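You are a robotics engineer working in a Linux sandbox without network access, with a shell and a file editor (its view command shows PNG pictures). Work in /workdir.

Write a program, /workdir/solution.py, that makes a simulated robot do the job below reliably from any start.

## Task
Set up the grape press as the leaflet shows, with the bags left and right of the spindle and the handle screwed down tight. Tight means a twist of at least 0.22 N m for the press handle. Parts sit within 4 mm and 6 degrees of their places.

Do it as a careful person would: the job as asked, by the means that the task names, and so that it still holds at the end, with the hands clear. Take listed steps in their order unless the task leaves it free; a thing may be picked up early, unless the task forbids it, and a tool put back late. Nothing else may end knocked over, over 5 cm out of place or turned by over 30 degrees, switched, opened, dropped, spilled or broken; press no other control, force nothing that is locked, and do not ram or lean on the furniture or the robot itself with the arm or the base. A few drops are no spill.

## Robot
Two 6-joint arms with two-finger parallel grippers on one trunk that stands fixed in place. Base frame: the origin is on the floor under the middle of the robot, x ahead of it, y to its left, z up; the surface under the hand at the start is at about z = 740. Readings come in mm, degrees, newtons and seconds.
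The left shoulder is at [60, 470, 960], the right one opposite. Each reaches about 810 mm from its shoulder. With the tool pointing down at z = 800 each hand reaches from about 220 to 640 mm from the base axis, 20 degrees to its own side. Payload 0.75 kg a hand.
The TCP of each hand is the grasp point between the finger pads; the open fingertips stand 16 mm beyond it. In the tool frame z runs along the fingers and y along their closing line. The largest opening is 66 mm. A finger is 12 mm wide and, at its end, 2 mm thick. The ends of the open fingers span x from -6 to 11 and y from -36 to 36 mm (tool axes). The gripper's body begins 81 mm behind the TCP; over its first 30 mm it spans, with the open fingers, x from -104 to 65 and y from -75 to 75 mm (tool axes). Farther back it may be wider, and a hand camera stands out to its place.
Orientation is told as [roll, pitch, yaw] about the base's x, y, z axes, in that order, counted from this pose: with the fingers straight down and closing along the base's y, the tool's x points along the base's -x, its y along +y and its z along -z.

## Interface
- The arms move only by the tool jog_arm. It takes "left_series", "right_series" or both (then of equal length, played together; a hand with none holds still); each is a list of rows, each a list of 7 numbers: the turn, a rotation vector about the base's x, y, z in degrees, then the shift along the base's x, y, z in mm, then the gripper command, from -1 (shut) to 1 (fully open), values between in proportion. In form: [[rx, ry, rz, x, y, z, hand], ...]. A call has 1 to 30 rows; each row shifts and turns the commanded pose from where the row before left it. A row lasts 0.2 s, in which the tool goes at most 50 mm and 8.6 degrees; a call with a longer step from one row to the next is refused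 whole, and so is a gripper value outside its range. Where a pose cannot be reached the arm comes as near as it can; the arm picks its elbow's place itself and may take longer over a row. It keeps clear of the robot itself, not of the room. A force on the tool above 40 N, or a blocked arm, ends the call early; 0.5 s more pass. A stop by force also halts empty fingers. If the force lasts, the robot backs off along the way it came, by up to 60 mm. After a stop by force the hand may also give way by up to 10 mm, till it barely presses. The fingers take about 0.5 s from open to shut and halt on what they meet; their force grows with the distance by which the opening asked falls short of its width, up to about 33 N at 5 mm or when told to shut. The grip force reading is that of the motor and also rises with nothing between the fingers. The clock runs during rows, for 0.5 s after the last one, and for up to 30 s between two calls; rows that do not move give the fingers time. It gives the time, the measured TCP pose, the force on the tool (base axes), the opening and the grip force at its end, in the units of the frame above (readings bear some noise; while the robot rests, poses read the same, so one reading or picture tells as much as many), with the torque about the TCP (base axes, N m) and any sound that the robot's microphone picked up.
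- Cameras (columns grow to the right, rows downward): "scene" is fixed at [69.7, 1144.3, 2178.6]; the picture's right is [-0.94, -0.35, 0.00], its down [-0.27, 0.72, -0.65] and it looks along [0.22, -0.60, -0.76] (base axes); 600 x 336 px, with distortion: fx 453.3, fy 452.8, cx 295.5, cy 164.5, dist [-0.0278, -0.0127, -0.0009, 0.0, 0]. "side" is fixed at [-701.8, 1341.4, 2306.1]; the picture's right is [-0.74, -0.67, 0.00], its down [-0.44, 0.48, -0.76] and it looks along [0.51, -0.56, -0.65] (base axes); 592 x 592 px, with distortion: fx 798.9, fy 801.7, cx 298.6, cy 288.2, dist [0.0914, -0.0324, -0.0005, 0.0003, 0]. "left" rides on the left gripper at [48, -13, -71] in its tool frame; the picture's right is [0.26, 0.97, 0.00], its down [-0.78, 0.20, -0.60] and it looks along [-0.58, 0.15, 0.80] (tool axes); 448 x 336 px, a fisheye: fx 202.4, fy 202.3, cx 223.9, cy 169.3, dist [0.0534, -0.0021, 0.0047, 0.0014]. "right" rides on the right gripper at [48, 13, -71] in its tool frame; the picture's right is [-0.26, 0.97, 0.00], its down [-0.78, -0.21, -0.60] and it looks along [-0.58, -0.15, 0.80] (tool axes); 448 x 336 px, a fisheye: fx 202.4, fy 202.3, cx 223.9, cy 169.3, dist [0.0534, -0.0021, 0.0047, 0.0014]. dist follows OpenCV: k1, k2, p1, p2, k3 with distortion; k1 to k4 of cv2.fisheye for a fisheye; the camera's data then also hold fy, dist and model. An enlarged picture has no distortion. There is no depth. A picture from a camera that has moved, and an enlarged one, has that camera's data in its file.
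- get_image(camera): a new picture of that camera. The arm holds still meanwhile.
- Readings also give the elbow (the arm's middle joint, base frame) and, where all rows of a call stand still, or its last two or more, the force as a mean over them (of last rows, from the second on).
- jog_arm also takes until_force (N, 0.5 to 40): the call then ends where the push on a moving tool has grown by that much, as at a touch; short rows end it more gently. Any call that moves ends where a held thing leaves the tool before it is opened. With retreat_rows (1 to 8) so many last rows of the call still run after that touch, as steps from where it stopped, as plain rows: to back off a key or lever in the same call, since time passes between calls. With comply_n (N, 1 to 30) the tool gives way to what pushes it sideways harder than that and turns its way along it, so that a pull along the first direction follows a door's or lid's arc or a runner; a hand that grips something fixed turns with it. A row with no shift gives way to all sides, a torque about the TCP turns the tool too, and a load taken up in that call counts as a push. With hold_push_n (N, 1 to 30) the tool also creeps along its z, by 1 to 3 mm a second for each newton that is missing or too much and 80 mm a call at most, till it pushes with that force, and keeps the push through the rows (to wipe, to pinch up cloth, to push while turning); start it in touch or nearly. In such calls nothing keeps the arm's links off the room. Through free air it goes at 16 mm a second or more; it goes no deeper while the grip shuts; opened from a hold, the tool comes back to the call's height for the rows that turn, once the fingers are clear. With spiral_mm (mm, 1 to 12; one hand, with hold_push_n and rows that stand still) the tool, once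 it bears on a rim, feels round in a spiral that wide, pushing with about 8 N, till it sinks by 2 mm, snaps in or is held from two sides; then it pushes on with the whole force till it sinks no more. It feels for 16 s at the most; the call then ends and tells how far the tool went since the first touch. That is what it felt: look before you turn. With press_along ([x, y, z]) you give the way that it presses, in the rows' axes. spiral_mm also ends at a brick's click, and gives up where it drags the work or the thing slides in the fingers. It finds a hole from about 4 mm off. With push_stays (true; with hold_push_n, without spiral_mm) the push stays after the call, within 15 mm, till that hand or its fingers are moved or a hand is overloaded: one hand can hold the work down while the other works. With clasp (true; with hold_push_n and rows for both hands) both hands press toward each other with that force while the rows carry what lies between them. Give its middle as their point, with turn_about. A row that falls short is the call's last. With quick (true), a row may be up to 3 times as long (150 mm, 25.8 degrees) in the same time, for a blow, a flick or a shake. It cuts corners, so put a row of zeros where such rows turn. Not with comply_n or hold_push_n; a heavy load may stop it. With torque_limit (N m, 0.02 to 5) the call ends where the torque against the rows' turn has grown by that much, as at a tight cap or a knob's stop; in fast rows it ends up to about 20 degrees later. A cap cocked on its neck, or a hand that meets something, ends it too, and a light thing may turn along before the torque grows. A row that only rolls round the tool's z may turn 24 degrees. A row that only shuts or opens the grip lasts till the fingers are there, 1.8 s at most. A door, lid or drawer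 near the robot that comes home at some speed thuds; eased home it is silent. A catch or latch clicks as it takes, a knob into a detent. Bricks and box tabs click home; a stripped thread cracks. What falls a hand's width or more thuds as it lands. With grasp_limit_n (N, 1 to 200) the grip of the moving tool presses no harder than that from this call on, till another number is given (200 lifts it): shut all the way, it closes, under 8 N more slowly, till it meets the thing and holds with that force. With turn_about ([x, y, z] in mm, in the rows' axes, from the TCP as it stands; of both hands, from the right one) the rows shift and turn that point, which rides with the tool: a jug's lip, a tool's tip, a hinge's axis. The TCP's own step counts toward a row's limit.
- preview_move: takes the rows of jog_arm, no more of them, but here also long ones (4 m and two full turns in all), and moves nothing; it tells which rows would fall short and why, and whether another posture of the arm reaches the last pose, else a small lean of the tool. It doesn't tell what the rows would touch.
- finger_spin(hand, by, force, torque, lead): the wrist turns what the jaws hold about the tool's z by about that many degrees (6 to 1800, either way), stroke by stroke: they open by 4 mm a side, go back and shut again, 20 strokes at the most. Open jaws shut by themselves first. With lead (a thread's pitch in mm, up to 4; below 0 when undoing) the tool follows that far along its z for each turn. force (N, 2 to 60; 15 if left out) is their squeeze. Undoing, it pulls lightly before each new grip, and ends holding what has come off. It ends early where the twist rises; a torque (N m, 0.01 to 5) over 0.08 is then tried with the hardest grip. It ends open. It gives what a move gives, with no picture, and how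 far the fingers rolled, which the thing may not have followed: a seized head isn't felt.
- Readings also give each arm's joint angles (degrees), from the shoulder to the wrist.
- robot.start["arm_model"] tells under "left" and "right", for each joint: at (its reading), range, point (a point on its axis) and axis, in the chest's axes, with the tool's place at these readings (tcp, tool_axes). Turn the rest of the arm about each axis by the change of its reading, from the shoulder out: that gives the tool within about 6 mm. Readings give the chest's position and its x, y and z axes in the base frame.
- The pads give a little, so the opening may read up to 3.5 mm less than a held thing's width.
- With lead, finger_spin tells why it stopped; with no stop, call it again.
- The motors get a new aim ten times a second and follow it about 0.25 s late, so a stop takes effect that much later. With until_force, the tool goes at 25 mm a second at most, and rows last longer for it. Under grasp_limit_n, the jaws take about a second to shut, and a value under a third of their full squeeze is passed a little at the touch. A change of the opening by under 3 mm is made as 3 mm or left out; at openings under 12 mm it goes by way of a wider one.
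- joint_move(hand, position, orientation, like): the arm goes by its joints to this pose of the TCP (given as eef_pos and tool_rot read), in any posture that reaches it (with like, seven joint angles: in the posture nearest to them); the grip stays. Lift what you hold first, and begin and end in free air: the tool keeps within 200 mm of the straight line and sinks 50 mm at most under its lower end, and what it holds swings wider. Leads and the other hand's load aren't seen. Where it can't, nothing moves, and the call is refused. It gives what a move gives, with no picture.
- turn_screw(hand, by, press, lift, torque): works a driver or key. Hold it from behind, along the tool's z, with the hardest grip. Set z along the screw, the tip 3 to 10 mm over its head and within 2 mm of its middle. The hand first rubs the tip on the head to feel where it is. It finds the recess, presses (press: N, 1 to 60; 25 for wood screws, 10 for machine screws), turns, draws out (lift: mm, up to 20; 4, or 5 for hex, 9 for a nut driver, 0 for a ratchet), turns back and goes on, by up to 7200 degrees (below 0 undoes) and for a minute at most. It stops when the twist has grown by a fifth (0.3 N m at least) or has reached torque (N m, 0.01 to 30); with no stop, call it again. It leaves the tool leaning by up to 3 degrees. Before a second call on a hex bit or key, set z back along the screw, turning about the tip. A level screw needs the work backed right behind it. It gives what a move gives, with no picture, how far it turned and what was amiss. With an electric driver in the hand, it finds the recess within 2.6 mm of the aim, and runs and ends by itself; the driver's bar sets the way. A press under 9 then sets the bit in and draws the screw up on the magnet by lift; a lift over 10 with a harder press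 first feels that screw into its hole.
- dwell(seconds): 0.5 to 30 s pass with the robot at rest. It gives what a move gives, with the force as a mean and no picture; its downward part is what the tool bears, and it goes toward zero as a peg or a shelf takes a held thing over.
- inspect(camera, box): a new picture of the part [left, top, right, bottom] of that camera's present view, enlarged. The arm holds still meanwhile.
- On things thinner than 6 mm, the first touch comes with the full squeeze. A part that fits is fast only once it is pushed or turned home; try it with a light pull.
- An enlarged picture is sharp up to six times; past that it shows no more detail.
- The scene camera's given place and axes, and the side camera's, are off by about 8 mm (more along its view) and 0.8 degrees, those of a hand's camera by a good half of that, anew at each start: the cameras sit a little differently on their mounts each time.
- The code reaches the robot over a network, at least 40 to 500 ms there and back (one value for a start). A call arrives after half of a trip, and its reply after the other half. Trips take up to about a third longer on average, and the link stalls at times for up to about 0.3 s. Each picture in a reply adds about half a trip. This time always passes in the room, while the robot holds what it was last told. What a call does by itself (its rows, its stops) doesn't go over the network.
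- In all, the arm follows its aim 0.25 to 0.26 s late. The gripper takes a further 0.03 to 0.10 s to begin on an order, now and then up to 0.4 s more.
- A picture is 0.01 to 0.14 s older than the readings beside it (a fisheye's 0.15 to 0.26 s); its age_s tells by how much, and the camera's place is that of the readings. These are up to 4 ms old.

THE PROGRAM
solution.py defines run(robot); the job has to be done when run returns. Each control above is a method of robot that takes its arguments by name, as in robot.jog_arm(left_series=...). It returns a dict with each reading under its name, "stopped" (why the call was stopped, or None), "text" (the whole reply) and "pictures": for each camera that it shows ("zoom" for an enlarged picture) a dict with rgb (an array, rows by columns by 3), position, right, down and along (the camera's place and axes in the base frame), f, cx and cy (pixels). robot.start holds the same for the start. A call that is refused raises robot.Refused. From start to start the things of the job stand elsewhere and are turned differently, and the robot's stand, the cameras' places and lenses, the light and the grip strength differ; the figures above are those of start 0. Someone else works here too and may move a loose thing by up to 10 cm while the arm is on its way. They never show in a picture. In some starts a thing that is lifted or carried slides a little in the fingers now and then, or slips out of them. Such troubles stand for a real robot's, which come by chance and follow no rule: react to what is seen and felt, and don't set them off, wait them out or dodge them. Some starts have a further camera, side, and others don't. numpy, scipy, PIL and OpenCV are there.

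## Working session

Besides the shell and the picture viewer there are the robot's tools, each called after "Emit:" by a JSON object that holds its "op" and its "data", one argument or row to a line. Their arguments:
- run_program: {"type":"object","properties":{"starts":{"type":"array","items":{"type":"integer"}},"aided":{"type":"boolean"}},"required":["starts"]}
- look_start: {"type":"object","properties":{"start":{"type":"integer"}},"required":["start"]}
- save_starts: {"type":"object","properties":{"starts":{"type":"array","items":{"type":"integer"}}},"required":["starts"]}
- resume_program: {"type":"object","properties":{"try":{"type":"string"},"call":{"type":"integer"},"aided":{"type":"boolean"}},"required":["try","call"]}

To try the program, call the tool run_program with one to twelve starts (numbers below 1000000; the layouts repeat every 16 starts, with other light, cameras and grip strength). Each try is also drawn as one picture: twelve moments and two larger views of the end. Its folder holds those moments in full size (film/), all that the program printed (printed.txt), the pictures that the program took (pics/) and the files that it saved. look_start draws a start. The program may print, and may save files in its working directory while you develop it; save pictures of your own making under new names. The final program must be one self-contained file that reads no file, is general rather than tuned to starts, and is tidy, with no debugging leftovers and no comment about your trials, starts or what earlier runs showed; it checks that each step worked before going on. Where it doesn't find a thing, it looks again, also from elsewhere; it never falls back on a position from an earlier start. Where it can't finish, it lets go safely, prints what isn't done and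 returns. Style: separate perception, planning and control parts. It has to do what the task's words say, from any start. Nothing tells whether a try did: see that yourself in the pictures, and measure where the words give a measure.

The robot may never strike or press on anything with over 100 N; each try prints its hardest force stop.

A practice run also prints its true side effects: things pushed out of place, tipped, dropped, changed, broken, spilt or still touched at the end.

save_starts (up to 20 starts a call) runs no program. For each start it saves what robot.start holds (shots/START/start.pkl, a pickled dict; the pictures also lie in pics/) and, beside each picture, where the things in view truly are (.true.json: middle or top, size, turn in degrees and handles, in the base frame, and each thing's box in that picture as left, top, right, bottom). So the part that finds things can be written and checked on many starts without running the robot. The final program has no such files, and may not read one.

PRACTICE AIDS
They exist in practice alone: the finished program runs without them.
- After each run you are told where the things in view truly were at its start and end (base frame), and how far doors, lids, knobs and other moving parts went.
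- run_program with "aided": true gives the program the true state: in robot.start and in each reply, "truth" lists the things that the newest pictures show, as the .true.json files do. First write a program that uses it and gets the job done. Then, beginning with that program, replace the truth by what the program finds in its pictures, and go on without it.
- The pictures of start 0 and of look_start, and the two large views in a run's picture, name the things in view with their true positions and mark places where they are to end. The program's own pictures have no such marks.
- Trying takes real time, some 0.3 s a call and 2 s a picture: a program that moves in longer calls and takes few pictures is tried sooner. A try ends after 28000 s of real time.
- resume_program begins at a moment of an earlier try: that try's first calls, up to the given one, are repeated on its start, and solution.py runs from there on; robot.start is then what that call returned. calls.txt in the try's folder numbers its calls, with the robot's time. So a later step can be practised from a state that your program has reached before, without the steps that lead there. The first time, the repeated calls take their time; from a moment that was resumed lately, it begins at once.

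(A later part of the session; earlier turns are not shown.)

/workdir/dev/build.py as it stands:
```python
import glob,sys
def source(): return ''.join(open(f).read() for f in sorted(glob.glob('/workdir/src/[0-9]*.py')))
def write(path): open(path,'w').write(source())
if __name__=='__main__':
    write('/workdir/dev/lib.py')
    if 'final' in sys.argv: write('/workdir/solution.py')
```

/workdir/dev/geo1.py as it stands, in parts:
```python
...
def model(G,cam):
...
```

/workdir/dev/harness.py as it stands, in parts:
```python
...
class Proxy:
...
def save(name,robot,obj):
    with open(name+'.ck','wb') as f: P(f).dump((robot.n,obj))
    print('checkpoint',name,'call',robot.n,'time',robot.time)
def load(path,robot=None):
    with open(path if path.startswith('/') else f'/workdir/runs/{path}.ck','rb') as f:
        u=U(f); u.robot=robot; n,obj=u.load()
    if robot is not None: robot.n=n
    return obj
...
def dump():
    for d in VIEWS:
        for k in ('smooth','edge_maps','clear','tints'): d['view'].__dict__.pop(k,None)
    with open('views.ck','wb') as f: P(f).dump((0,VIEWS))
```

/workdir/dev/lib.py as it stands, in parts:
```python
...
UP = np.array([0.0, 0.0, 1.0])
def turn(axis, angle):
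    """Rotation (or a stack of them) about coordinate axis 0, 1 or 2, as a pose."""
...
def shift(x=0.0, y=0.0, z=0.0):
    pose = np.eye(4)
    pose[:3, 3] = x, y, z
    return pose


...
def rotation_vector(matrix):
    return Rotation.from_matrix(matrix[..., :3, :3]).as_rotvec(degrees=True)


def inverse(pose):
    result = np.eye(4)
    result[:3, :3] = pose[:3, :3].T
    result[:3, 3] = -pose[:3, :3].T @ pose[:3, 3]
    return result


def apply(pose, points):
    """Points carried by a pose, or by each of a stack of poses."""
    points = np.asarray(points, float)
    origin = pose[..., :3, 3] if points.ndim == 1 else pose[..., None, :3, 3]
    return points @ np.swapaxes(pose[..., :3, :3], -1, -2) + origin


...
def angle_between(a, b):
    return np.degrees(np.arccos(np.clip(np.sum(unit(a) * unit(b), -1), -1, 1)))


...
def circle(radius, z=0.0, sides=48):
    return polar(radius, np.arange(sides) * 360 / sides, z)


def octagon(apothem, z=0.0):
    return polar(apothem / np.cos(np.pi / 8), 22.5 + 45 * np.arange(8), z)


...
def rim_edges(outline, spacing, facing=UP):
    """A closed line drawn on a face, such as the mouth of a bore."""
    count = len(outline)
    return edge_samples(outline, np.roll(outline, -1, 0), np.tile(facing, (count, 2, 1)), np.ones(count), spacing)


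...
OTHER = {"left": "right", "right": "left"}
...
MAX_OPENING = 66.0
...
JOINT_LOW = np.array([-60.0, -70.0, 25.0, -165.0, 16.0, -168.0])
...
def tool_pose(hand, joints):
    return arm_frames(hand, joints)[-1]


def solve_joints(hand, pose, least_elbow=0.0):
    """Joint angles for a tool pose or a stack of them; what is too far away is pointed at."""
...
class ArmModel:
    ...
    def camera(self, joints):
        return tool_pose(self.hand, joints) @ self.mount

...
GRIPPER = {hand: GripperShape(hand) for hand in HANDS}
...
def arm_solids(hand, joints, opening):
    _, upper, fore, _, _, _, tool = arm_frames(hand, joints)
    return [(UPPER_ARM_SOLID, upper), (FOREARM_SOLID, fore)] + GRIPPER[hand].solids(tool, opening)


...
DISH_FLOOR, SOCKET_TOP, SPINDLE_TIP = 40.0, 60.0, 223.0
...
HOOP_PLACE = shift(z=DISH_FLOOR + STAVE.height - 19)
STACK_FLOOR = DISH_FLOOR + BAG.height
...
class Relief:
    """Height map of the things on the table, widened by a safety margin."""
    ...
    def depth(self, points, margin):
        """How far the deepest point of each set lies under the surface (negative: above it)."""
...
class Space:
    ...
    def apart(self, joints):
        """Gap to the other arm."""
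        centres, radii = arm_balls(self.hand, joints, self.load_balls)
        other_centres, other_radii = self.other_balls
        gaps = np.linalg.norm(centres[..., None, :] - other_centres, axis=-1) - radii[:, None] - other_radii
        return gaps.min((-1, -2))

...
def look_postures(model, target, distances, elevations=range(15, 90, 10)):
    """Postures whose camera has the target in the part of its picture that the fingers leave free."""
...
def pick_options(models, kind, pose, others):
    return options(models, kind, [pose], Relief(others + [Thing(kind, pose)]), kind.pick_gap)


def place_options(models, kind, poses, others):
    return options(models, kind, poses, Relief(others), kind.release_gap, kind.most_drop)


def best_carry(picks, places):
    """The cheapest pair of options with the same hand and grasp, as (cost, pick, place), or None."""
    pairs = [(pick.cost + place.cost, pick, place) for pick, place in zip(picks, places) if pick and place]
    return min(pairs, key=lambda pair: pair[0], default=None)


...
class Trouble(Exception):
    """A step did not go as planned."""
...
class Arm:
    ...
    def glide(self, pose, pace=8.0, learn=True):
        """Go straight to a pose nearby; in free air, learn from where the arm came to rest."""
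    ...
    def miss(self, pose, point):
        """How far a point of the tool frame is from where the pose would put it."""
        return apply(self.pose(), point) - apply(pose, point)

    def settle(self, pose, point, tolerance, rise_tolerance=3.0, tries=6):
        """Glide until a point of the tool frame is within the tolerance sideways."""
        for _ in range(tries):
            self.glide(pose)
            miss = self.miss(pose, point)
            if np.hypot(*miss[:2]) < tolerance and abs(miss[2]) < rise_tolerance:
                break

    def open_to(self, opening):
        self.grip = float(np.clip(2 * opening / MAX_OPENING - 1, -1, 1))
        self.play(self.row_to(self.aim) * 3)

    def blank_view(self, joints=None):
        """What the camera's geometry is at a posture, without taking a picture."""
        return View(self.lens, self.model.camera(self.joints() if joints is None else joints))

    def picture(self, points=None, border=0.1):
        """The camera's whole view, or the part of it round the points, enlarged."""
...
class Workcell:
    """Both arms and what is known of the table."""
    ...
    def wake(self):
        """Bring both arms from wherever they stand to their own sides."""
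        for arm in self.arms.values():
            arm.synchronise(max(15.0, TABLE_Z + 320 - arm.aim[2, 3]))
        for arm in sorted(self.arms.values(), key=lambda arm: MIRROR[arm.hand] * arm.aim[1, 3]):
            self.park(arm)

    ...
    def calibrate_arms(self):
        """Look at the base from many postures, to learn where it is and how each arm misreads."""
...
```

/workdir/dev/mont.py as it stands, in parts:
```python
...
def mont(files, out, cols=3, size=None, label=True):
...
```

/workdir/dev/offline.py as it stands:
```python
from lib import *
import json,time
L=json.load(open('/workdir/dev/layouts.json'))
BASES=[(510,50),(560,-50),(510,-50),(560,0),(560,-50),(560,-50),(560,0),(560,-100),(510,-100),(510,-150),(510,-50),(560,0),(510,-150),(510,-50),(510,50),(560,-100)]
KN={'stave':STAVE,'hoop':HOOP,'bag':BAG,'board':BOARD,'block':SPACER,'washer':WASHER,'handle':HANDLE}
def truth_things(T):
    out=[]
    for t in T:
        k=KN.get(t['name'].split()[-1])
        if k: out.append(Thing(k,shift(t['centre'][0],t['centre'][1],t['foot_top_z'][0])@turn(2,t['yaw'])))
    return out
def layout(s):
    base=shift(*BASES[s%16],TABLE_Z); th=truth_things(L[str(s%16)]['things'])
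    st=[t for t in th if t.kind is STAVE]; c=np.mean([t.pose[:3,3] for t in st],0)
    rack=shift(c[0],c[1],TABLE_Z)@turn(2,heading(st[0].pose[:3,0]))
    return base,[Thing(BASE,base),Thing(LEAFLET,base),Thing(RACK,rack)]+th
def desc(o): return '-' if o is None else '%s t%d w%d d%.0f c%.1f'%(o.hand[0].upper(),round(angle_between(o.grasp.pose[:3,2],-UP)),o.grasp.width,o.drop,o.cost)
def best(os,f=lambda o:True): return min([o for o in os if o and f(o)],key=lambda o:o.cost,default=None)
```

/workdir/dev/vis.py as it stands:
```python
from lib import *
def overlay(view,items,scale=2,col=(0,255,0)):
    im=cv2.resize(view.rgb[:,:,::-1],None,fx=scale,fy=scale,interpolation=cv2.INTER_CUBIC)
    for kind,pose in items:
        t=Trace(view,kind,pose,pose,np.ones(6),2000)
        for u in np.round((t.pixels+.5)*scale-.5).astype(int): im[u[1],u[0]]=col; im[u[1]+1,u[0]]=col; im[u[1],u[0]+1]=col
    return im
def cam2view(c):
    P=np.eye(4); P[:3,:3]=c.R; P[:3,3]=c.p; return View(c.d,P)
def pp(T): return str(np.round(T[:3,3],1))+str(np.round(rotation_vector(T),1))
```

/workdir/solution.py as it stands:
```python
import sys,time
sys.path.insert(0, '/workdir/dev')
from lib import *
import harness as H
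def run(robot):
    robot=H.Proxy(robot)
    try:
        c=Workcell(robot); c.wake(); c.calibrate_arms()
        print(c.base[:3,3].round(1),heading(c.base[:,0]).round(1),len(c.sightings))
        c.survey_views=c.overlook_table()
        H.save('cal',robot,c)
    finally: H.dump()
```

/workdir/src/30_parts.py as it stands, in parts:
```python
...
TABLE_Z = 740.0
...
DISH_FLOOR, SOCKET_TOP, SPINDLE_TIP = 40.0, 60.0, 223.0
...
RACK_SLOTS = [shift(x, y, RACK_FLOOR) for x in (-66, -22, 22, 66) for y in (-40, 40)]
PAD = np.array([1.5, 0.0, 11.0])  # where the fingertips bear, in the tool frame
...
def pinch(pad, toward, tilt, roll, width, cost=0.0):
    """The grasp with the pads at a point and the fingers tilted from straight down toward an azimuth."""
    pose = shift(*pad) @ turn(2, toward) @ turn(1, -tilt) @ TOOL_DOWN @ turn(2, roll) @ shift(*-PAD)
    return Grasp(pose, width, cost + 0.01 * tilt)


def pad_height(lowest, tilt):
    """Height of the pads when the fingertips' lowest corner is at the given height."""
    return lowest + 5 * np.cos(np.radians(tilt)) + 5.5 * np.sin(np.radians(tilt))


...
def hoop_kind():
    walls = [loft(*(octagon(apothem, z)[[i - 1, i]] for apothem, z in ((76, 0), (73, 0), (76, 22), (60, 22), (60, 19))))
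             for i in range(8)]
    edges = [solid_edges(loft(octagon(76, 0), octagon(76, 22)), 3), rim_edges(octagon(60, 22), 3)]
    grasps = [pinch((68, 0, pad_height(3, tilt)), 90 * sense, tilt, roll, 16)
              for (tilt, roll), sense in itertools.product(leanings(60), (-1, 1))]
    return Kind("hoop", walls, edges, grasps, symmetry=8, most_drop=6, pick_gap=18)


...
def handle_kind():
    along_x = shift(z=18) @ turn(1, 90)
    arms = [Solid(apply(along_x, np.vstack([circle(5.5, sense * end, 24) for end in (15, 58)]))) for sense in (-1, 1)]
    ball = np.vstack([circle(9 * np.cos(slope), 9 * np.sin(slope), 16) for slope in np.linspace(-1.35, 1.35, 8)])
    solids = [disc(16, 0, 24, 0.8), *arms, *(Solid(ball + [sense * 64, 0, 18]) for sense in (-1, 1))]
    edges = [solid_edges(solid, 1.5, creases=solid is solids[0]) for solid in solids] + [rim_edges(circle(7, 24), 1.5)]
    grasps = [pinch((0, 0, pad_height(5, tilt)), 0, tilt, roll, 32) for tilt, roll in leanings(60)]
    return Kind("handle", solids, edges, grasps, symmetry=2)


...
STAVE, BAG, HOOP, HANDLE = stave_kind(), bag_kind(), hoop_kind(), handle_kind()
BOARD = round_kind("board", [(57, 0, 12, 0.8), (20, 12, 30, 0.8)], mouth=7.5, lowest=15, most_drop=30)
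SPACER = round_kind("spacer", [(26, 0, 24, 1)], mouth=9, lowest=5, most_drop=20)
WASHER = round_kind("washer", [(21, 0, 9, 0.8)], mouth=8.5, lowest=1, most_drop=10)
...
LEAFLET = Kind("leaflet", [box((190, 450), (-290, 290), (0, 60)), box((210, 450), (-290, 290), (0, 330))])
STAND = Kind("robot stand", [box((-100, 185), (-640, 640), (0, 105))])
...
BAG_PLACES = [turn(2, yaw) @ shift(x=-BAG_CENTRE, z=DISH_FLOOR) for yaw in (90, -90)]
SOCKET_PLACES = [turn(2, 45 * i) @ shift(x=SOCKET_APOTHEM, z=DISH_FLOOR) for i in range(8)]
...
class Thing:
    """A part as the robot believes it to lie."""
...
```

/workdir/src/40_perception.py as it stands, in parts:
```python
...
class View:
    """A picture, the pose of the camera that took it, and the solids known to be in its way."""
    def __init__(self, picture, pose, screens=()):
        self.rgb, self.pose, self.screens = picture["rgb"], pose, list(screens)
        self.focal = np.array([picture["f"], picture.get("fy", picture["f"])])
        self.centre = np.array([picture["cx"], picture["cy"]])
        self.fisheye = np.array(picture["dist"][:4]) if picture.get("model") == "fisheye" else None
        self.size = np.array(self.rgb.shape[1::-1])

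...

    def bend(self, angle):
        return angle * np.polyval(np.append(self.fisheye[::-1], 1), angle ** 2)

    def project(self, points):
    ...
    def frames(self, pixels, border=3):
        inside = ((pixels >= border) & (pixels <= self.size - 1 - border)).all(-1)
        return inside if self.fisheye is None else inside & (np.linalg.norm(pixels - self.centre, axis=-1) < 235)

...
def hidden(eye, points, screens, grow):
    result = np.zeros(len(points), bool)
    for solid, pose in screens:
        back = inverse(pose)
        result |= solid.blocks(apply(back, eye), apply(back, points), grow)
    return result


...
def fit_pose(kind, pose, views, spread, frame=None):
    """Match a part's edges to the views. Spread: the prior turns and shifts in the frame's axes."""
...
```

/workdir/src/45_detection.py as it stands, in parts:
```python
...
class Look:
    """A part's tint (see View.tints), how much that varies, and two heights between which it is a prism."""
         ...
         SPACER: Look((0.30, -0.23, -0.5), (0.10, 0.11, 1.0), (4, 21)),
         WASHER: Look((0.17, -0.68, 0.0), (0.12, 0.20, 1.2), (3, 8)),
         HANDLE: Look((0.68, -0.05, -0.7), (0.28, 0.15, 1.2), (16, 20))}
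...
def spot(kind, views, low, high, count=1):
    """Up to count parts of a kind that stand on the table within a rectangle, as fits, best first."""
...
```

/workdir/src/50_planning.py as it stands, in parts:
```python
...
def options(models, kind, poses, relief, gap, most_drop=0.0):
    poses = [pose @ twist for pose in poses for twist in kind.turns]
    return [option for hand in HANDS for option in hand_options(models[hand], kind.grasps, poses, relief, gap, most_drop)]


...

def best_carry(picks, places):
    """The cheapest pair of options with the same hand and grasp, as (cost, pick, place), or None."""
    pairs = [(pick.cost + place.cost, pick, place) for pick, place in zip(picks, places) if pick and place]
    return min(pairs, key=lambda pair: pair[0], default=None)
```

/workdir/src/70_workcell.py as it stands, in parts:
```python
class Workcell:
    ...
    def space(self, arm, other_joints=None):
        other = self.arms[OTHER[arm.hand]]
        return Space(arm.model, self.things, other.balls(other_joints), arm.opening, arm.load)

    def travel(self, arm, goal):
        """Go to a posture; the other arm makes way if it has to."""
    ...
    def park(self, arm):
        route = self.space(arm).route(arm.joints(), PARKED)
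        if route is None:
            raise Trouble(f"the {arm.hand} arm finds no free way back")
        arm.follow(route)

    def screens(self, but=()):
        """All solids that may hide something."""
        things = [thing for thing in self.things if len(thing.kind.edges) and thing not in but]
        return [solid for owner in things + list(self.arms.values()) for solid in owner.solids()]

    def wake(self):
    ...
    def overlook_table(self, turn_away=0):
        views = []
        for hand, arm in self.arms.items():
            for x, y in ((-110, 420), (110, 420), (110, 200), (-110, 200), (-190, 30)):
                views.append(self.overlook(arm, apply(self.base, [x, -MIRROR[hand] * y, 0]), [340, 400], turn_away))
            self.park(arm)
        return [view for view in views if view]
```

```bash
cd /workdir; cat >> src/70_workcell.py <<'E'

    def others(self, thing):
        return [other for other in self.things if other is not thing]

    def loose(self, kind):
        return [thing for thing in self.things if thing.kind is kind and not thing.in_place]

    def survey(self):
        """Find all the parts on the table; look again from other postures while any is missing."""
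        wanted = {FULL_RACK: 1, BAG: 2, HOOP: 1, BOARD: 1, SPACER: 2, WASHER: 1, HANDLE: 1}
        views, middle = [], self.base[:2, 3]
        for turn_away in (0, 12, 40):
            views += self.overlook_table(turn_away)
            found = [Thing(BASE, self.base)]
            for kind, count in wanted.items():
                screens = [solid for thing in found for solid in thing.solids()]
                fits = spot(kind, [view.behind(screens) for view in views], middle - [310, 650], middle + [290, 650], count)
                found += [Thing(kind, fit.pose) for fit in fits]
            if len(found) == 1 + sum(wanted.values()):
                break
        else:
            missing = [kind.name for kind, count in wanted.items() if sum(thing.kind is kind for thing in found) < count]
            raise Trouble("not found: " + ", ".join(missing))
        rack = found.pop(1).pose
        self.things = [Thing(STAND, shift(z=TABLE_Z)), Thing(LEAFLET, self.base), Thing(RACK, rack), *found]
        self.things += [Thing(STAVE, rack @ slot) for slot in RACK_SLOTS]
E
cat > src/75_handling.py <<'E'


def raised(arm, pose, height=0.0):
    return solve_joints(arm.hand, shift(z=height) @ pose, JOINT_LOW[2])


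def clearing_height(points, things, margin):
    """How far the points have to rise to pass over the things with a margin."""
    return max(0.0, Relief(things).depth(points, margin) + margin)


class Handler:
    """Picks parts up and sets them down."""

    def __init__(self, cell):
        self.cell = cell

    def close_up(self, arm, thing):
        """Measure a standing part with the camera of the hand that is over it."""
        view = arm.picture(apply(thing.pose, thing.kind.corners), border=0.2)
        view.screens = self.cell.screens(but=[thing])
        fit = fit_pose(thing.kind, thing.pose, [view], [0.4, 0.4, 3, 4, 4, 1.5])
        log('close', thing.kind.name, fit, thing.pose)  # DEV
        if fit.share < 0.45:
            raise Trouble(f"the {thing.kind.name} is not where it was")
        thing.pose = fit.pose

    def pick(self, thing, option):
        cell, arm, grasp = self.cell, self.cell.arms[option.hand], option.grasp
        thing.pose, opening = option.part_pose, min(grasp.width + thing.kind.pick_gap, MAX_OPENING)
        arm.open_to(opening)
        hover = clearing_height(apply(option.tool(), GRIPPER[arm.hand].points(opening)), cell.things, 12)
        cell.travel(arm, raised(arm, option.tool(), hover + 25))
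        self.close_up(arm, thing)
        arm.glide(shift(z=hover) @ thing.pose @ grasp.pose)
        self.close_up(arm, thing)
        tool = thing.pose @ grasp.pose
        arm.settle(shift(z=hover - 8) @ tool, PAD, 2.0)
        arm.settle(shift(z=6) @ tool, PAD, 1.2)
        arm.settle(tool, PAD, 1.2, 1.5, tries=3)
        print('   at grasp', arm.miss(tool, PAD).round(1))  # DEV
        arm.open_to(0)
        print('   shut', arm.opening, arm.squeeze, 'for', round(grasp.width, 1), arm.miss(tool, PAD).round(1))  # DEV
        if not grasp.width - 7 < arm.opening < grasp.width + 4:
            raise Trouble(f"the fingers did not shut on the {thing.kind.name}")
        held = inverse(arm.pose()) @ thing.pose
        held[1, 3] = inverse(grasp.pose)[1, 3]
        arm.load = Thing(thing.kind, held)
        cell.things.remove(thing)
        arm.glide(shift(z=30) @ arm.pose(), learn=False)

    def post_watcher(self, arm, poses):
        """Put the other hand's camera where it sees the load at the last of these poses from the side."""
        cell, watcher, kind = self.cell, self.cell.arms[OTHER[arm.hand]], arm.load.kind
        postures = [raised(arm, pose @ inverse(arm.load.pose)) for pose in poses]
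        middle = apply(poses[-1], kind.middle)
        looks = look_postures(watcher.model, middle, [210, 280, 350], range(15, 60, 10))
        looks = np.vstack([watcher.joints(), looks[np.random.default_rng(0).permutation(len(looks))[:600]]])
        free = cell.space(watcher, postures[0]).free(looks, 30)
        for posture in postures[1:]:
            free &= cell.space(watcher, posture).apart(looks) > 30
        looks = looks[free][:60]
        if not len(looks):
            cell.park(watcher)
            return None
        own = arm.model.camera(postures[-1])[:3, 3]
        screens = cell.screens(but=cell.arms.values()) + arm_solids(arm.hand, postures[-1], arm.opening)
        points = apply(poses[-1], kind.points)
        merits = []
        for joints in looks:
            view = watcher.blank_view(joints)
            seen = view.frames(view.project(points), 25)
            seen &= ~hidden(view.eye, points, screens + GRIPPER[watcher.hand].solids(tool_pose(watcher.hand, joints), watcher.opening), 0)
            across = np.sin(np.radians(angle_between(view.eye - middle, own - middle)))
            merits.append(seen.mean() * (0.3 + across) * 300 / (150 + np.linalg.norm(view.eye - middle))
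                          + 0.15 * np.allclose(joints, watcher.joints()))
        best = looks[np.argmax(merits)]
        if not np.allclose(best, watcher.joints()):
            cell.travel(watcher, best)
        return watcher

    def anchored_view(self, arm, points, but=()):
        """An enlarged picture whose camera pose is corrected by what it shows of the base."""
        cell = self.cell
        view = arm.picture(points)
        view.screens = cell.screens(but=[*but, *cell.loose(BASE)])
        fit = fit_pose(BASE, cell.base, [view], [0.15, 0.15, 0.15, 1, 1, 1], cell.base @ shift(z=SOCKET_TOP))
        log('anchor', arm.hand, fit, cell.base)  # DEV
        if fit.share > 0.6 and fit.count > 60:
            view.pose = cell.base @ inverse(fit.pose) @ view.pose
        view.screens = cell.screens(but=[*but, *(arm.load for arm in cell.arms.values())])
        return view

    def measure_load(self, arm, watcher, target, spread):
        """Find how the part lies in the hand."""
        kind, pose = arm.load.kind, arm.pose() @ arm.load.pose
        points = np.vstack([apply(pose, kind.corners), apply(target, kind.corners)])
        views = [self.anchored_view(eye, points) for eye in (arm, watcher) if eye]
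        pose = arm.pose() @ arm.load.pose
        fit = fit_pose(kind, pose, views, spread, arm.pose() @ shift(*PAD))
        log('held', kind.name, fit, pose)  # DEV
        if fit.share > 0.4:
            arm.load.pose = inverse(arm.pose()) @ fit.pose
        return fit

    def place(self, arm, option):
        cell, kind, target = self.cell, arm.load.kind, option.part_pose
        points = np.vstack([apply(target, kind.points), apply(option.tool(), GRIPPER[arm.hand].points(arm.opening))])
        hover = clearing_height(points, cell.things, 10)
        entry = max(0, Relief(cell.things).depth(apply(target, kind.points), 0)) if kind is not BAG else 20
        if kind is STAVE: entry = 20
        print('   hover', round(hover), 'entry', round(entry))  # DEV
        watcher = self.post_watcher(arm, [target, shift(z=hover + 15) @ target, shift(z=hover) @ target])

        def tool(height):
            return shift(z=height) @ target @ inverse(arm.load.pose)

        cell.travel(arm, raised(arm, tool(hover + 15)))
        arm.glide(tool(hover + 5))
        self.measure_load(arm, watcher, shift(z=entry) @ target, [2, 4, 2, 3, 2, 3])
        foot = arm.load.pose[:3, 3]
        arm.settle(tool(hover), foot, 1.5)
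        heights = np.linspace(hover, entry + 6, int((hover - entry - 6) / 25) + 2)[1:]
        for height in heights:
            arm.settle(tool(height), foot, 1.5, 5, tries=3)
            print('   down', round(height), arm.miss(tool(height), foot).round(1))  # DEV
        self.measure_load(arm, watcher, target, [0.7, 1, 0.7, 1, 1, 1])
        foot = arm.load.pose[:3, 3]
        arm.settle(tool(entry + 4), foot, 0.8, 2.5)
        print('   entry', arm.miss(tool(entry + 4), foot).round(1))  # DEV
        low = option.drop
        for height in np.linspace(entry - 7, low - 3, int((entry - 7 - low) / 20) + 2):
            arm.glide(tool(height), pace=4, learn=False)
            print('   push', round(height), arm.miss(tool(height), foot).round(1), arm.reply[arm.hand + '_force'])  # DEV
        thing = Thing(kind, target)
        arm.open_to(arm.opening + 2 + kind.release_gap)
        arm.load = None
        cell.things.append(thing)
        print('   open', arm.opening)  # DEV
        arm.glide(shift(z=40) @ arm.pose(), learn=False)
        views = [self.anchored_view(eye, apply(target, kind.corners), but=[thing]) for eye in (arm, watcher) if eye]
        fit = fit_pose(kind, target, views, [1.5, 1.5, 2, 2, 2, 3])
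        log('placed', kind.name, fit, target)  # DEV
        thing.pose = fit.pose
        thing.in_place = True


def log(what, name, fit, prior):  # DEV
    print('  ', what, name, 'share %.2f n %d' % (fit.share, fit.count), 'd', (fit.pose[:3, 3] - prior[:3, 3]).round(1), rotation_vector(fit.pose @ inverse(prior)).round(1), 'doubt', fit.doubt.round(1))  # DEV
E
python3 - <<'E'
def sub(f,a,b,n=1):
    s=open(f).read(); assert a in s,(f,a); open(f,'w').write(s.replace(a,b) if n==0 else s.replace(a,b,n))
sub('/workdir/src/40_perception.py','''    def bend(self''','''    def behind(self, screens):
        """The same view with more things known to be in its way."""
        return View(self.picture, self.pose, self.screens + screens)

    def bend(self''')
sub('/workdir/src/40_perception.py','self.rgb, self.pose, self.screens = picture["rgb"], pose, list(screens)','self.picture, self.rgb, self.pose, self.screens = picture, picture["rgb"], pose, list(screens)')
sub('/workdir/src/70_workcell.py','''        things = [thing for thing in self.things if len(thing.kind.edges) and thing not in but]
        return [solid for owner in things + list(self.arms.values()) for solid in owner.solids()]
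''','''        owners = [thing for thing in self.things if len(thing.kind.edges)] + list(self.arms.values())
        solids = [solid for owner in owners if owner not in but for solid in owner.solids()]
        for arm in self.arms.values():
            if arm.load and arm.load not in but and arm not in but:
                solids += Thing(arm.load.kind, arm.pose() @ arm.load.pose).solids()
        return solids
''')
sub('/workdir/src/45_detection.py','WASHER: Look((0.17, -0.68, 0.0), (0.12, 0.20, 1.2)','WASHER: Look((0.13, -0.66, 0.1), (0.14, 0.22, 1.2)')
P='/workdir/src/30_parts.py'
sub(P,'[(57, 0, 12, 0.8), (20, 12, 30, 0.8)]','[(57, 0, 14, 0.8), (19.5, 14, 30, 0.8)], mouth=7.5, lowest=17, most_drop=30)#X')
sub(P,'#X, mouth=7.5, lowest=15, most_drop=30)','')
sub(P,'(76, 22), (60, 22), (60, 19)','(76, 22), (62.5, 22), (62.5, 19)')
sub(P,'rim_edges(octagon(60, 22), 3)','rim_edges(octagon(62.5, 22), 3)')
sub(P,'pinch((68, 0, pad_height(3, tilt)), 90 * sense, tilt, roll, 16)','pinch((69.25, 0, pad_height(3, tilt)), 90 * sense, tilt, roll, 13.5)')
sub(P,'circle(5.5, sense * end, 24)','circle(4.5, sense * end, 24)')
E
python3 dev/build.py
cat > /tmp/a.py <<'E'
import sys; sys.path.insert(0,'/workdir/dev')
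from vis import *; import harness as H
from offline import *
c=H.load('011_start0/cal'); M=c.models
for s in range(16):
    base,th=layout(s); out=[]; t0=time.time()
    def go(kind,poses):
        best_=None
        cand=[t for t in th if t.kind is kind and not t.in_place]
        pl=place_options(M,kind,poses,th)
        for t in cand:
            r=best_carry(pick_options(M,kind,t.pose,[o for o in th if o is not t]),pl)
            if r and (not best_ or r[0]<best_[0][0]): best_=(r,t)
        if best_:
            (cost,pk,p),t=best_; out.append(f'{kind.name[:2]}:{desc(p)}/{cost:.1f}')
        else: t=cand[0]; p=best(pl); out.append(f'{kind.name[:2]}:NONE({desc(p)})')
        t.pose=poses[0]; t.in_place=True
    for p in BAG_PLACES: go(BAG,[base@p])
    for i in (0,7,1,6,2,5,3,4): go(STAVE,[base@SOCKET_PLACES[i]])
    print(s,BASES[s],round(time.time()-t0),' '.join(out))
E
python3 /tmp/a.py
```

```text
0 (510, 50) 2 ba:NONE(L t25 w43 d0 c0.7) ba:NONE(L t30 w43 d3 c1.4) st:L t40 w10 d0 c1.2/1.8 st:NONE(R t40 w10 d0 c0.4) st:L t20 w10 d0 c0.2/0.4 st:L t40 w10 d0 c0.7/1.3 st:L t10 w10 d0 c0.2/0.3 st:L t15 w10 d0 c0.3/0.4 st:L t0 w10 d0 c0.1/0.1 st:L t5 w10 d0 c0.2/0.3
1 (560, -50) 2 ba:R t40 w43 d0 c1.1/1.9 ba:NONE(R t25 w43 d1 c1.2) st:R t75 w42 d10 c2.7/3.9 st:NONE(R t30 w10 d0 c0.3) st:L t45 w10 d0 c0.6/1.1 st:R t70 w42 d0 c1.0/3.2 st:L t45 w10 d0 c0.6/1.1 st:L t45 w10 d0 c0.7/1.2 st:L t35 w42 d0 c0.7/1.4 st:L t65 w42 d0 c1.3/2.3
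2 (510, -50) 2 ba:R t30 w43 d0 c0.8/1.6 ba:R t25 w43 d1 c1.4/2.2 st:R t75 w42 d10 c2.3/3.3 st:NONE(R t20 w10 d0 c0.2) st:L t35 w10 d0 c0.4/0.8 st:R t50 w42 d0 c0.8/1.8 st:L t30 w10 d0 c0.4/0.7 st:L t40 w10 d0 c0.4/1.0 st:L t15 w42 d10 c1.4/1.9 st:L t25 w10 d0 c1.0/1.3
3 (560, 0) 2 ba:R t55 w43 d0 c2.1/3.7 ba:R t35 w43 d4 c1.8/2.6 st:L t75 w42 d3 c3.9/5.7 st:NONE(R t40 w10 d0 c0.4) st:L t35 w10 d0 c0.5/1.6 st:R t55 w42 d0 c0.9/2.5 st:L t30 w10 d0 c0.4/0.7 st:L t30 w10 d0 c0.8/1.6 st:L t35 w42 d0 c0.8/1.4 st:L t25 w10 d0 c1.0/1.4
4 (560, -50) 2 ba:R t40 w43 d0 c1.1/1.9 ba:R t25 w43 d1 c1.2/2.0 st:R t75 w42 d10 c2.7/4.0 st:NONE(R t30 w10 d0 c0.3) st:L t45 w10 d0 c0.6/1.5 st:R t65 w42 d0 c0.9/2.4 st:L t50 w10 d0 c0.6/1.3 st:L t50 w10 d0 c0.8/1.8 st:L t35 w42 d0 c0.7/1.4 st:L t65 w42 d0 c1.3/2.3
5 (560, -50) 2 ba:R t40 w43 d0 c1.1/1.9 ba:R t25 w43 d1 c1.2/2.0 st:R t75 w42 d10 c2.7/4.9 st:NONE(R t30 w10 d0 c0.3) st:L t45 w10 d0 c0.6/1.3 st:NONE(R t20 w10 d0 c0.2) st:L t55 w10 d0 c0.6/1.1 st:L t50 w10 d0 c0.8/1.6 st:L t35 w42 d0 c0.7/1.4 st:L t65 w42 d0 c1.3/2.3
6 (560, 0) 2 ba:R t55 w43 d0 c2.1/3.3 ba:R t35 w43 d4 c1.8/2.6 st:L t75 w42 d3 c3.9/5.7 st:NONE(R t40 w10 d0 c0.4) st:L t40 w10 d0 c0.4/0.8 st:NONE(R t35 w10 d0 c0.4) st:L t30 w10 d0 c0.4/0.7 st:L t35 w10 d0 c0.4/0.8 st:L t35 w42 d0 c0.8/1.4 st:L t30 w10 d0 c0.9/1.2
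7 (560, -100) 2 ba:R t30 w43 d0 c0.8/1.6 ba:R t25 w43 d1 c1.4/2.1 st:R t75 w42 d10 c2.5/3.9 st:NONE(R t25 w10 d0 c0.3) st:L t55 w10 d0 c1.2/1.8 st:R t70 w42 d0 c1.4/4.0 st:L t65 w10 d0 c1.6/2.2 st:L t55 w10 d0 c1.5/2.0 st:L t40 w42 d0 c0.7/1.4 st:L t55 w10 d15 c2.8/3.3
8 (510, -100) 2 ba:R t30 w43 d0 c0.8/1.7 ba:R t15 w43 d0 c1.2/1.9 st:R t60 w10 d0 c0.6/2.6 st:NONE(R t15 w10 d0 c0.2) st:L t45 w10 d0 c0.6/1.1 st:NONE(R t0 w10 d0 c0.1) st:L t55 w10 d0 c0.8/1.3 st:L t50 w10 d0 c0.8/1.3 st:L t30 w42 d8 c1.3/1.9 st:L t40 w10 d4 c1.6/2.0
9 (510, -150) 3 ba:R t30 w43 d0 c0.8/1.7 ba:R t15 w43 d0 c1.2/1.9 st:R t30 w10 d0 c0.3/0.7 st:R t35 w10 d0 c0.5/1.5 st:L t55 w10 d0 c1.2/1.7 st:R t30 w42 d0 c0.7/1.3 st:L t65 w42 d0 c1.4/2.4 st:R t70 w42 d0 c1.3/2.3 st:L t45 w42 d0 c0.8/1.6 st:R t55 w42 d0 c0.9/2.1
10 (510, -50) 2 ba:R t30 w43 d0 c0.8/1.6 ba:NONE(R t15 w43 d0 c1.2) st:R t60 w10 d0 c0.8/2.1 st:NONE(R t20 w10 d0 c0.2) st:L t35 w10 d0 c0.4/0.8 st:NONE(R t15 w10 d0 c0.1) st:L t30 w10 d0 c0.4/0.7 st:L t40 w10 d0 c0.4/0.8 st:L t15 w42 d10 c1.4/1.9 st:L t30 w10 d0 c0.9/1.2
11 (560, 0) 2 ba:R t60 w43 d0 c2.0/3.1 ba:R t35 w43 d4 c1.8/2.6 st:L t75 w42 d3 c3.9/5.7 st:NONE(R t40 w10 d0 c0.4) st:L t35 w10 d0 c0.5/1.3 st:R t70 w42 d0 c1.1/3.2 st:L t30 w10 d0 c0.4/0.7 st:L t30 w10 d0 c0.8/1.4 st:L t35 w42 d0 c0.8/1.4 st:L t25 w10 d0 c1.0/1.4
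12 (510, -150) 3 ba:R t35 w43 d0 c0.8/1.7 ba:R t15 w43 d0 c1.2/1.9 st:R t25 w10 d0 c0.4/0.6 st:R t30 w10 d0 c0.3/0.7 st:L t55 w10 d0 c1.2/1.7 st:R t30 w10 d0 c0.3/1.0 st:R t45 w10 d0 c0.5/1.9 st:R t70 w42 d0 c1.3/2.3 st:L t45 w42 d0 c0.8/1.6 st:R t45 w42 d0 c0.8/1.6
13 (510, -50) 3 ba:R t35 w43 d0 c0.8/1.8 ba:R t25 w43 d1 c1.2/2.0 st:R t50 w10 d0 c0.8/1.3 st:R t70 w10 d0 c1.0/2.1 st:L t35 w10 d0 c0.4/0.8 st:R t60 w10 d0 c0.6/2.8 st:L t30 w10 d0 c0.4/0.7 st:L t40 w10 d0 c0.4/0.8 st:L t15 w42 d10 c1.4/1.9 st:L t30 w10 d0 c0.9/1.2
14 (510, 50) 2 ba:L t45 w43 d0 c0.9/3.0 ba:NONE(L t30 w43 d3 c1.4) st:L t45 w10 d0 c0.9/1.4 st:NONE(R t40 w10 d0 c0.4) st:L t20 w10 d0 c0.2/0.4 st:L t45 w10 d0 c0.6/1.1 st:L t10 w10 d0 c0.2/0.3 st:L t20 w10 d0 c0.2/0.4 st:L t0 w10 d0 c0.1/0.1 st:L t5 w10 d0 c0.2/0.3
15 (560, -100) 2 ba:R t30 w43 d0 c0.8/1.6 ba:R t25 w43 d1 c1.2/2.9 st:NONE(R t65 w10 d0 c2.0) st:NONE(R t25 w10 d0 c0.3) st:L t55 w10 d0 c1.2/1.8 st:R t50 w42 d0 c0.8/3.4 st:L t65 w10 d0 c1.6/2.2 st:L t55 w10 d0 c1.5/2.0 st:L t40 w42 d0 c0.7/1.4 st:L t55 w10 d15 c2.8/3.3
```

```bash
cd /workdir; python3 - <<'E'
f='src/50_planning.py'; s=open(f).read()
s=s[:s.index('def best_carry')]+'''class Carry:
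    """One hand takes a part up and sets it down, in its place (final) or where it can be taken anew."""

    def __init__(self, thing, pick, place, final):
        self.thing, self.pick, self.place, self.final = thing, pick, place, final
        self.cost = pick.cost + place.cost


def carries(thing, picks, places, final):
    return [Carry(thing, pick, place, final) for pick, place in zip(picks, places) if pick and place]


def cheapest(choices):
    return min(choices, key=lambda choice: choice.cost, default=None)


def table_rests(kind, base, things):
    """Free poses on the table, nearest to the robot's middle first."""
    relief = Relief(things)
    spots = [shift(x, y, TABLE_Z) for x in base[0, 3] + np.arange(kind.radius - 235, 150, 35) for y in range(-330, 331, 55)]
    spots = [spot for spot in spots if relief.depth(apply(spot, circle(kind.radius / 2)), kind.radius / 2 + 20) < 1]
    spots.sort(key=lambda spot: np.hypot(spot[0, 3] - 250, spot[1, 3]))
    return [spot @ turn(2, yaw) for spot in spots[:24:2] for yaw in np.arange(0, 360 / kind.symmetry, 30)]


def plan_carry(models, things, candidates, target, rests):
    """The next carry that gets one of the candidates to the target, by way of a rest if that is safer."""
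    kind = candidates[0].kind
    others = {thing: [other for other in things if other is not thing] for thing in candidates}
    picks = {thing: pick_options(models, kind, thing.pose, others[thing]) for thing in candidates}
    best = cheapest(carry for thing in candidates
                    for carry in carries(thing, picks[thing], place_options(models, kind, [target], others[thing]), True))
    least = best.cost if best else np.inf
    places, relief = place_options(models, kind, [target], things), Relief(things)
    for rest in rests() if least > 2.2 else ():
        second = cheapest(carries(None, pick_options(models, kind, rest, things), places, True))
        if second and second.cost + 1 < least:
            down = options(models, kind, [rest], relief, kind.release_gap)
            first = cheapest(carry for thing in candidates for carry in carries(thing, picks[thing], down, False))
            if first and first.cost + second.cost + 1 < least:
                best, least = first, first.cost + second.cost + 1
    return best
'''
open(f,'w').write(s)
E
python3 dev/build.py
cat > dev/plan_all.py <<'E'
import sys; sys.path.insert(0,'/workdir/dev')
from vis import *; import harness as H
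from offline import *
c=H.load('011_start0/cal'); M=c.models
for s in [int(a) for a in sys.argv[1:]] or range(16):
    base,th=layout(s); out=[]; t0=time.time()
    free=list(range(8))
    def go(kind,target,rests):
        o=''
        for _ in range(3):
            cand=[t for t in th if t.kind is kind and not t.in_place]
            cr=plan_carry(M,th,cand,target,rests)
            if not cr: o+='NONE'; t=cand[0]; break
            t=cr.thing; o+=f'{desc(cr.place)}/{cr.cost:.1f}'
            if cr.final: break
            o+=' > '; t.pose=cr.place.part_pose
        t.pose=target; t.in_place=True; out.append(kind.name[:2]+':'+o)
    tr=lambda k:(lambda:table_rests(k,base,th))
    for p in BAG_PLACES: go(BAG,base@p,tr(BAG))
    for i in (0,7,1,6,2,5,3,4):
        free.remove(i); go(STAVE,base@SOCKET_PLACES[i],lambda:[base@SOCKET_PLACES[j] for j in free])
    go(HOOP,base@HOOP_PLACE,tr(HOOP)); z=STACK_FLOOR
    for k in (BOARD,SPACER,SPACER,WASHER): go(k,base@shift(z=z),tr(k)); z+=k.height
    go(HANDLE,base@shift(z=SPINDLE_TIP-5),tr(HANDLE))
    print(s,BASES[s],round(time.time()-t0),' | '.join(out),flush=True)
E
python3 dev/plan_all.py 0 1 3 7 9 14 15
```

```text
0 (510, 50) 12 ba:NONE | ba:R t20 w45 d0 c0.4/0.9 > R t35 w43 d4 c2.1/2.9 | st:L t40 w10 d0 c1.2/1.8 | st:L t0 w10 d0 c0.1/0.1 > R t40 w10 d0 c0.4/0.9 | st:L t20 w10 d0 c0.2/0.4 | st:L t40 w10 d0 c0.7/1.3 | st:L t10 w10 d0 c0.2/0.3 | st:L t15 w10 d0 c0.3/0.4 | st:L t0 w10 d0 c0.1/0.1 | st:L t5 w10 d0 c0.2/0.3 | ho:R t30 w13 d0 c0.5/0.9 | bo:R t35 w39 d0 c0.9/1.2 | sp:L t20 w52 d0 c0.2/0.4 | sp:L t25 w52 d0 c0.2/0.6 | wa:L t20 w42 d0 c0.3/0.5 | ha:L t35 w32 d0 c0.4/0.7
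1 (560, -50) 10 ba:R t40 w43 d0 c1.1/1.9 | ba:R t5 w45 d0 c0.3/0.6 > R t25 w43 d1 c1.2/2.0 | st:R t75 w42 d10 c2.7/3.9 | st:L t45 w10 d0 c0.6/1.0 > R t30 w10 d0 c0.3/0.6 | st:L t45 w10 d0 c0.6/1.1 | st:L t45 w10 d0 c0.6/1.1 > R t20 w10 d0 c0.2/0.5 | st:L t50 w10 d0 c0.6/1.1 | st:L t45 w10 d0 c0.7/1.5 | st:L t35 w42 d0 c0.7/1.4 | st:L t65 w42 d0 c1.3/2.3 | ho:R t25 w13 d0 c0.3/0.7 | bo:R t25 w39 d0 c0.4/0.7 | sp:L t45 w52 d0 c0.8/1.3 | sp:L t50 w52 d0 c0.6/1.3 | wa:L t50 w42 d0 c0.6/1.2 | ha:R t55 w32 d0 c0.6/1.2
3 (560, 0) 8 ba:R t55 w43 d0 c2.1/3.7 | ba:R t35 w43 d4 c1.8/2.6 | st:L t75 w42 d3 c3.9/5.7 | st:L t30 w10 d0 c0.4/0.7 > R t40 w10 d0 c0.4/0.8 | st:L t35 w10 d0 c0.5/1.6 | st:L t30 w10 d0 c0.4/0.7 > R t35 w10 d0 c0.4/0.7 | st:L t30 w10 d0 c0.4/0.7 | st:L t30 w10 d0 c0.8/1.6 | st:L t35 w42 d0 c0.8/1.4 | st:L t25 w10 d0 c1.0/1.4 | ho:R t30 w13 d0 c0.5/0.8 | bo:R t35 w39 d0 c0.8/1.2 | sp:L t40 w52 d0 c0.4/0.8 | sp:L t40 w52 d0 c0.4/0.9 | wa:L t40 w42 d0 c0.5/0.9 | ha:R t55 w32 d0 c1.0/1.6
7 (560, -100) 8 ba:R t30 w43 d0 c0.8/1.6 | ba:R t25 w43 d1 c1.4/2.1 | st:R t75 w42 d10 c2.5/3.9 | st:L t40 w42 d0 c0.7/1.4 > R t25 w10 d0 c0.3/0.5 | st:L t55 w10 d0 c1.2/1.8 | st:L t40 w42 d0 c0.7/1.4 > R t20 w10 d0 c0.2/0.4 | st:L t65 w10 d0 c1.6/2.2 | st:L t55 w10 d0 c1.5/2.0 | st:L t40 w42 d0 c0.7/1.4 | st:L t55 w10 d15 c2.8/3.3 | ho:R t0 w13 d0 c0.1/0.2 | bo:R t25 w39 d0 c0.3/0.5 | sp:L t25 w52 d0 c0.3/0.6 > R t20 w52 d0 c0.2/0.5 | sp:L t35 w52 d0 c0.4/1.0 > R t20 w52 d0 c0.3/0.5 | wa:R t25 w42 d0 c0.3/0.6 | ha:R t30 w32 d0 c0.4/0.7
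9 (510, -150) 8 ba:R t30 w43 d0 c0.8/1.7 | ba:R t15 w43 d0 c1.2/1.9 | st:R t30 w10 d0 c0.3/0.7 | st:R t35 w10 d0 c0.5/1.5 | st:L t55 w10 d0 c1.2/1.7 | st:R t30 w42 d0 c0.7/1.3 | st:L t65 w42 d0 c1.4/2.4 | st:R t70 w42 d0 c1.3/2.3 | st:L t45 w42 d0 c0.8/1.6 | st:R t55 w42 d0 c0.9/2.1 | ho:R t0 w13 d0 c0.0/0.0 | bo:R t0 w39 d0 c0.4/0.4 | sp:L t20 w52 d0 c0.3/0.5 > R t0 w52 d0 c0.1/0.1 | sp:L t20 w52 d0 c0.3/0.5 > R t5 w52 d0 c0.1/0.1 | wa:L t20 w42 d0 c0.2/0.5 > R t5 w42 d0 c0.1/0.1 | ha:R t10 w32 d0 c0.1/0.2
14 (510, 50) 10 ba:L t45 w43 d0 c0.9/3.0 | ba:NONE | st:L t45 w10 d0 c0.9/1.4 | st:L t0 w10 d0 c0.1/0.1 > R t40 w10 d0 c0.4/0.9 | st:L t20 w10 d0 c0.2/0.4 | st:L t45 w10 d0 c0.6/1.1 | st:L t10 w10 d0 c0.2/0.3 | st:L t20 w10 d0 c0.2/0.4 | st:L t0 w10 d0 c0.1/0.1 | st:L t5 w10 d0 c0.2/0.3 | ho:R t30 w13 d0 c0.5/0.9 | bo:R t35 w39 d0 c0.9/1.2 | sp:L t20 w52 d0 c0.2/0.4 | sp:L t20 w52 d0 c0.2/0.4 | wa:L t25 w42 d0 c0.3/0.5 | ha:L t45 w32 d0 c0.5/1.0
15 (560, -100) 14 ba:R t30 w43 d0 c0.8/1.6 | ba:R t25 w43 d1 c1.2/2.9 | st:L t60 w10 d0 c1.0/1.6 > R t65 w10 d0 c2.0/2.6 | st:L t40 w42 d0 c0.7/1.4 > R t25 w10 d0 c0.3/0.5 | st:L t55 w10 d0 c1.2/1.8 | st:L t40 w42 d0 c0.7/1.4 > R t20 w10 d0 c0.2/0.4 | st:L t65 w10 d0 c1.6/2.2 | st:L t55 w10 d0 c1.5/2.0 | st:L t40 w42 d0 c0.7/1.4 | st:L t55 w10 d15 c2.8/3.3 | ho:R t30 w13 d0 c0.3/0.7 | bo:R t25 w39 d0 c0.3/0.5 | sp:L t0 w52 d0 c0.1/0.1 > R t20 w52 d0 c0.2/0.4 | sp:L t55 w52 d0 c1.3/1.9 | wa:L t55 w42 d0 c1.5/3.2 | ha:R t30 w32 d0 c0.4/0.8
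```

```bash
cd /workdir; cat > dev/exp.py <<'E'
from lib import *
import harness as H, traceback
def truth(robot,word):
    print('   TRUTH',[(t['name'],t['centre'],t['yaw'],t.get('tilt')) for t in robot.truth or [] if word in t['name']])
def install(c,kind,target,rests):
    h=Handler(c)
    for _ in range(3):
        cr=plan_carry(c.models,c.things,c.loose(kind),target,rests)
        print(kind.name,'call',h.cell.arms['left'].robot.n,cr.pick.hand,'tilt',round(angle_between(cr.pick.grasp.pose[:3,2],-UP)),'w',round(cr.pick.grasp.width),'drop',round(cr.place.drop),'cost %.1f'%cr.cost,cr.final)
        h.pick(cr.thing,cr.pick); h.place(c.arms[cr.pick.hand],cr.place)
        c.things[-1].in_place=cr.final
        if cr.final: break
E
cat > solution.py <<'E'
import sys,time
sys.path.insert(0, '/workdir/dev')
from exp import *
def run(robot):
    robot=H.Proxy(robot)
    try:
        c=Workcell(robot); c.wake(); c.calibrate_arms(); c.survey()
        H.save('survey',robot,c)
        for p in BAG_PLACES:
            install(c,BAG,c.base@p,lambda:table_rests(BAG,c.base,c.things)); truth(robot,'bag')
        H.save('bags',robot,c)
    except Exception: traceback.print_exc()
    finally: H.dump()
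E
```

```text
(no output)
```

Emit:
{"op": "run_program", "data": {
  "starts": [9],
  "aided": true
}}

```text
start 9: the program ran to its end; ended at 261 s after 146 calls; force stops 0; side effects: none; picture: runs/012_start9/film.png
truly, at the start (base frame, mm): oak stave middle [338.0, 201.0, 803.0], turned -91.0 degrees; oak stave middle [337.0, 157.0, 803.0], turned -91.0 degrees; oak stave middle [335.0, 113.0, 803.0], turned -91.0 degrees; oak stave middle [334.0, 69.0, 803.0], turned -91.0 degrees; oak stave middle [418.0, 199.0, 803.0], turned -91.0 degrees; oak stave middle [417.0, 155.0, 803.0], turned -91.0 degrees; oak stave middle [415.0, 111.0, 803.0], turned -91.0 degrees; oak stave middle [414.0, 67.0, 803.0], turned -91.0 degrees; iron hoop middle [612.0, -571.0, 751.0], turned -156.0 degrees; grape bag middle [433.0, -377.0, 775.0], turned 127.0 degrees; grape bag middle [545.0, -377.0, 775.0], turned -16.0 degrees; pressing board middle [406.0, -519.0, 755.0], turned -78.0 degrees; spacer block middle [625.0, 249.0, 752.0], turned 61.0 degrees; spacer block middle [400.0, 281.0, 752.0], turned -90.0 degrees; thrust washer middle [559.0, 107.0, 744.0], turned -54.0 degrees; press handle middle [311.0, -102.0, 753.0], turned 99.0 degrees
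truly, at the end (base frame, mm): oak stave middle [338.0, 201.0, 803.0], turned -91.0 degrees; oak stave middle [337.0, 157.0, 803.0], turned -91.0 degrees; oak stave middle [335.0, 113.0, 803.0], turned -91.0 degrees; oak stave middle [334.0, 69.0, 803.0], turned -91.0 degrees; oak stave middle [418.0, 199.0, 803.0], turned -91.0 degrees; oak stave middle [417.0, 155.0, 803.0], turned -91.0 degrees; oak stave middle [415.0, 111.0, 803.0], turned -91.0 degrees; oak stave middle [414.0, 67.0, 803.0], turned -91.0 degrees; iron hoop middle [612.0, -571.0, 751.0], turned -156.0 degrees; grape bag middle [433.0, -377.0, 775.0], turned 127.0 degrees; grape bag middle [545.0, -377.0, 775.0], turned -16.0 degrees; pressing board middle [406.0, -519.0, 755.0], turned -78.0 degrees; spacer block middle [625.0, 249.0, 752.0], turned 61.0 degrees; spacer block middle [400.0, 281.0, 752.0], turned -90.0 degrees; thrust washer middle [559.0, 107.0, 744.0], turned -54.0 degrees; press handle middle [311.0, -102.0, 753.0], turned 99.0 degrees
checkpoint survey call 141 time 244.4
bag call 141 right tilt 30 w 44 drop 0 cost 1.6 True
   close bag share 0.44 n 69 d [ 2.  -3.5 -5. ] [0.1 0.1 1.8] doubt [0.3 0.3 0.3 0.1 0.3 0.4]
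Traceback (most recent call last):
  File "solution.py", line 10, in run
    install(c,BAG,c.base@p,lambda:table_rests(BAG,c.base,c.things)); truth(robot,'bag')
    ~~~~~~~^^^^^^^^^^^^^^^^^^^^^^^^^^^^^^^^^^^^^^^^^^^^^^^^^^^^^^^^
  File "/workdir/dev/exp.py", line 10, in install
    h.pick(cr.thing,cr.pick); h.place(c.arms[cr.pick.hand],cr.place)
    ~~~~~~^^^^^^^^^^^^^^^^^^
  File "/workdir/dev/lib.py", line 1378, in pick
    self.close_up(arm, thing)
    ~~~~~~~~~~~~~^^^^^^^^^^^^
  File "/workdir/dev/lib.py", line 1369, in close_up
    raise Trouble(f"the {thing.kind.name} is not where it was")
lib.Trouble: the bag is not where it was
```

```bash
cd /workdir; cat > dev/show.py <<'E'
import sys; sys.path.insert(0,'/workdir/dev')
from vis import *; import harness as H; from mont import mont
run=sys.argv[1]; V=H.load(run+'/views'); print(len(V),[(i,d['n'],d['hand'][0]) for i,d in enumerate(V)][-12:])
idx=eval(sys.argv[2]); mont([V[i]['view'].rgb[:,:,::-1] for i in idx],'/workdir/view/a.png',int(sys.argv[3]) if len(sys.argv)>3 else 3,int(sys.argv[4]) if len(sys.argv)>4 else None)
E
cat > /tmp/a.py <<'E'
import sys; sys.path.insert(0,'/workdir/dev')
from vis import *; import harness as H; from mont import mont
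c=H.load('012_start9/survey'); v=H.load('012_start9/views')[-1]['view']
B=c.loose(BAG); print(v.rgb.shape,v.focal)
cv2.imwrite('view/a.png',overlay(v,[(BAG,b.pose) for b in B]))
E
python3 /tmp/a.py
```

```text
(448, 448, 3) [319.3 319.3]
```

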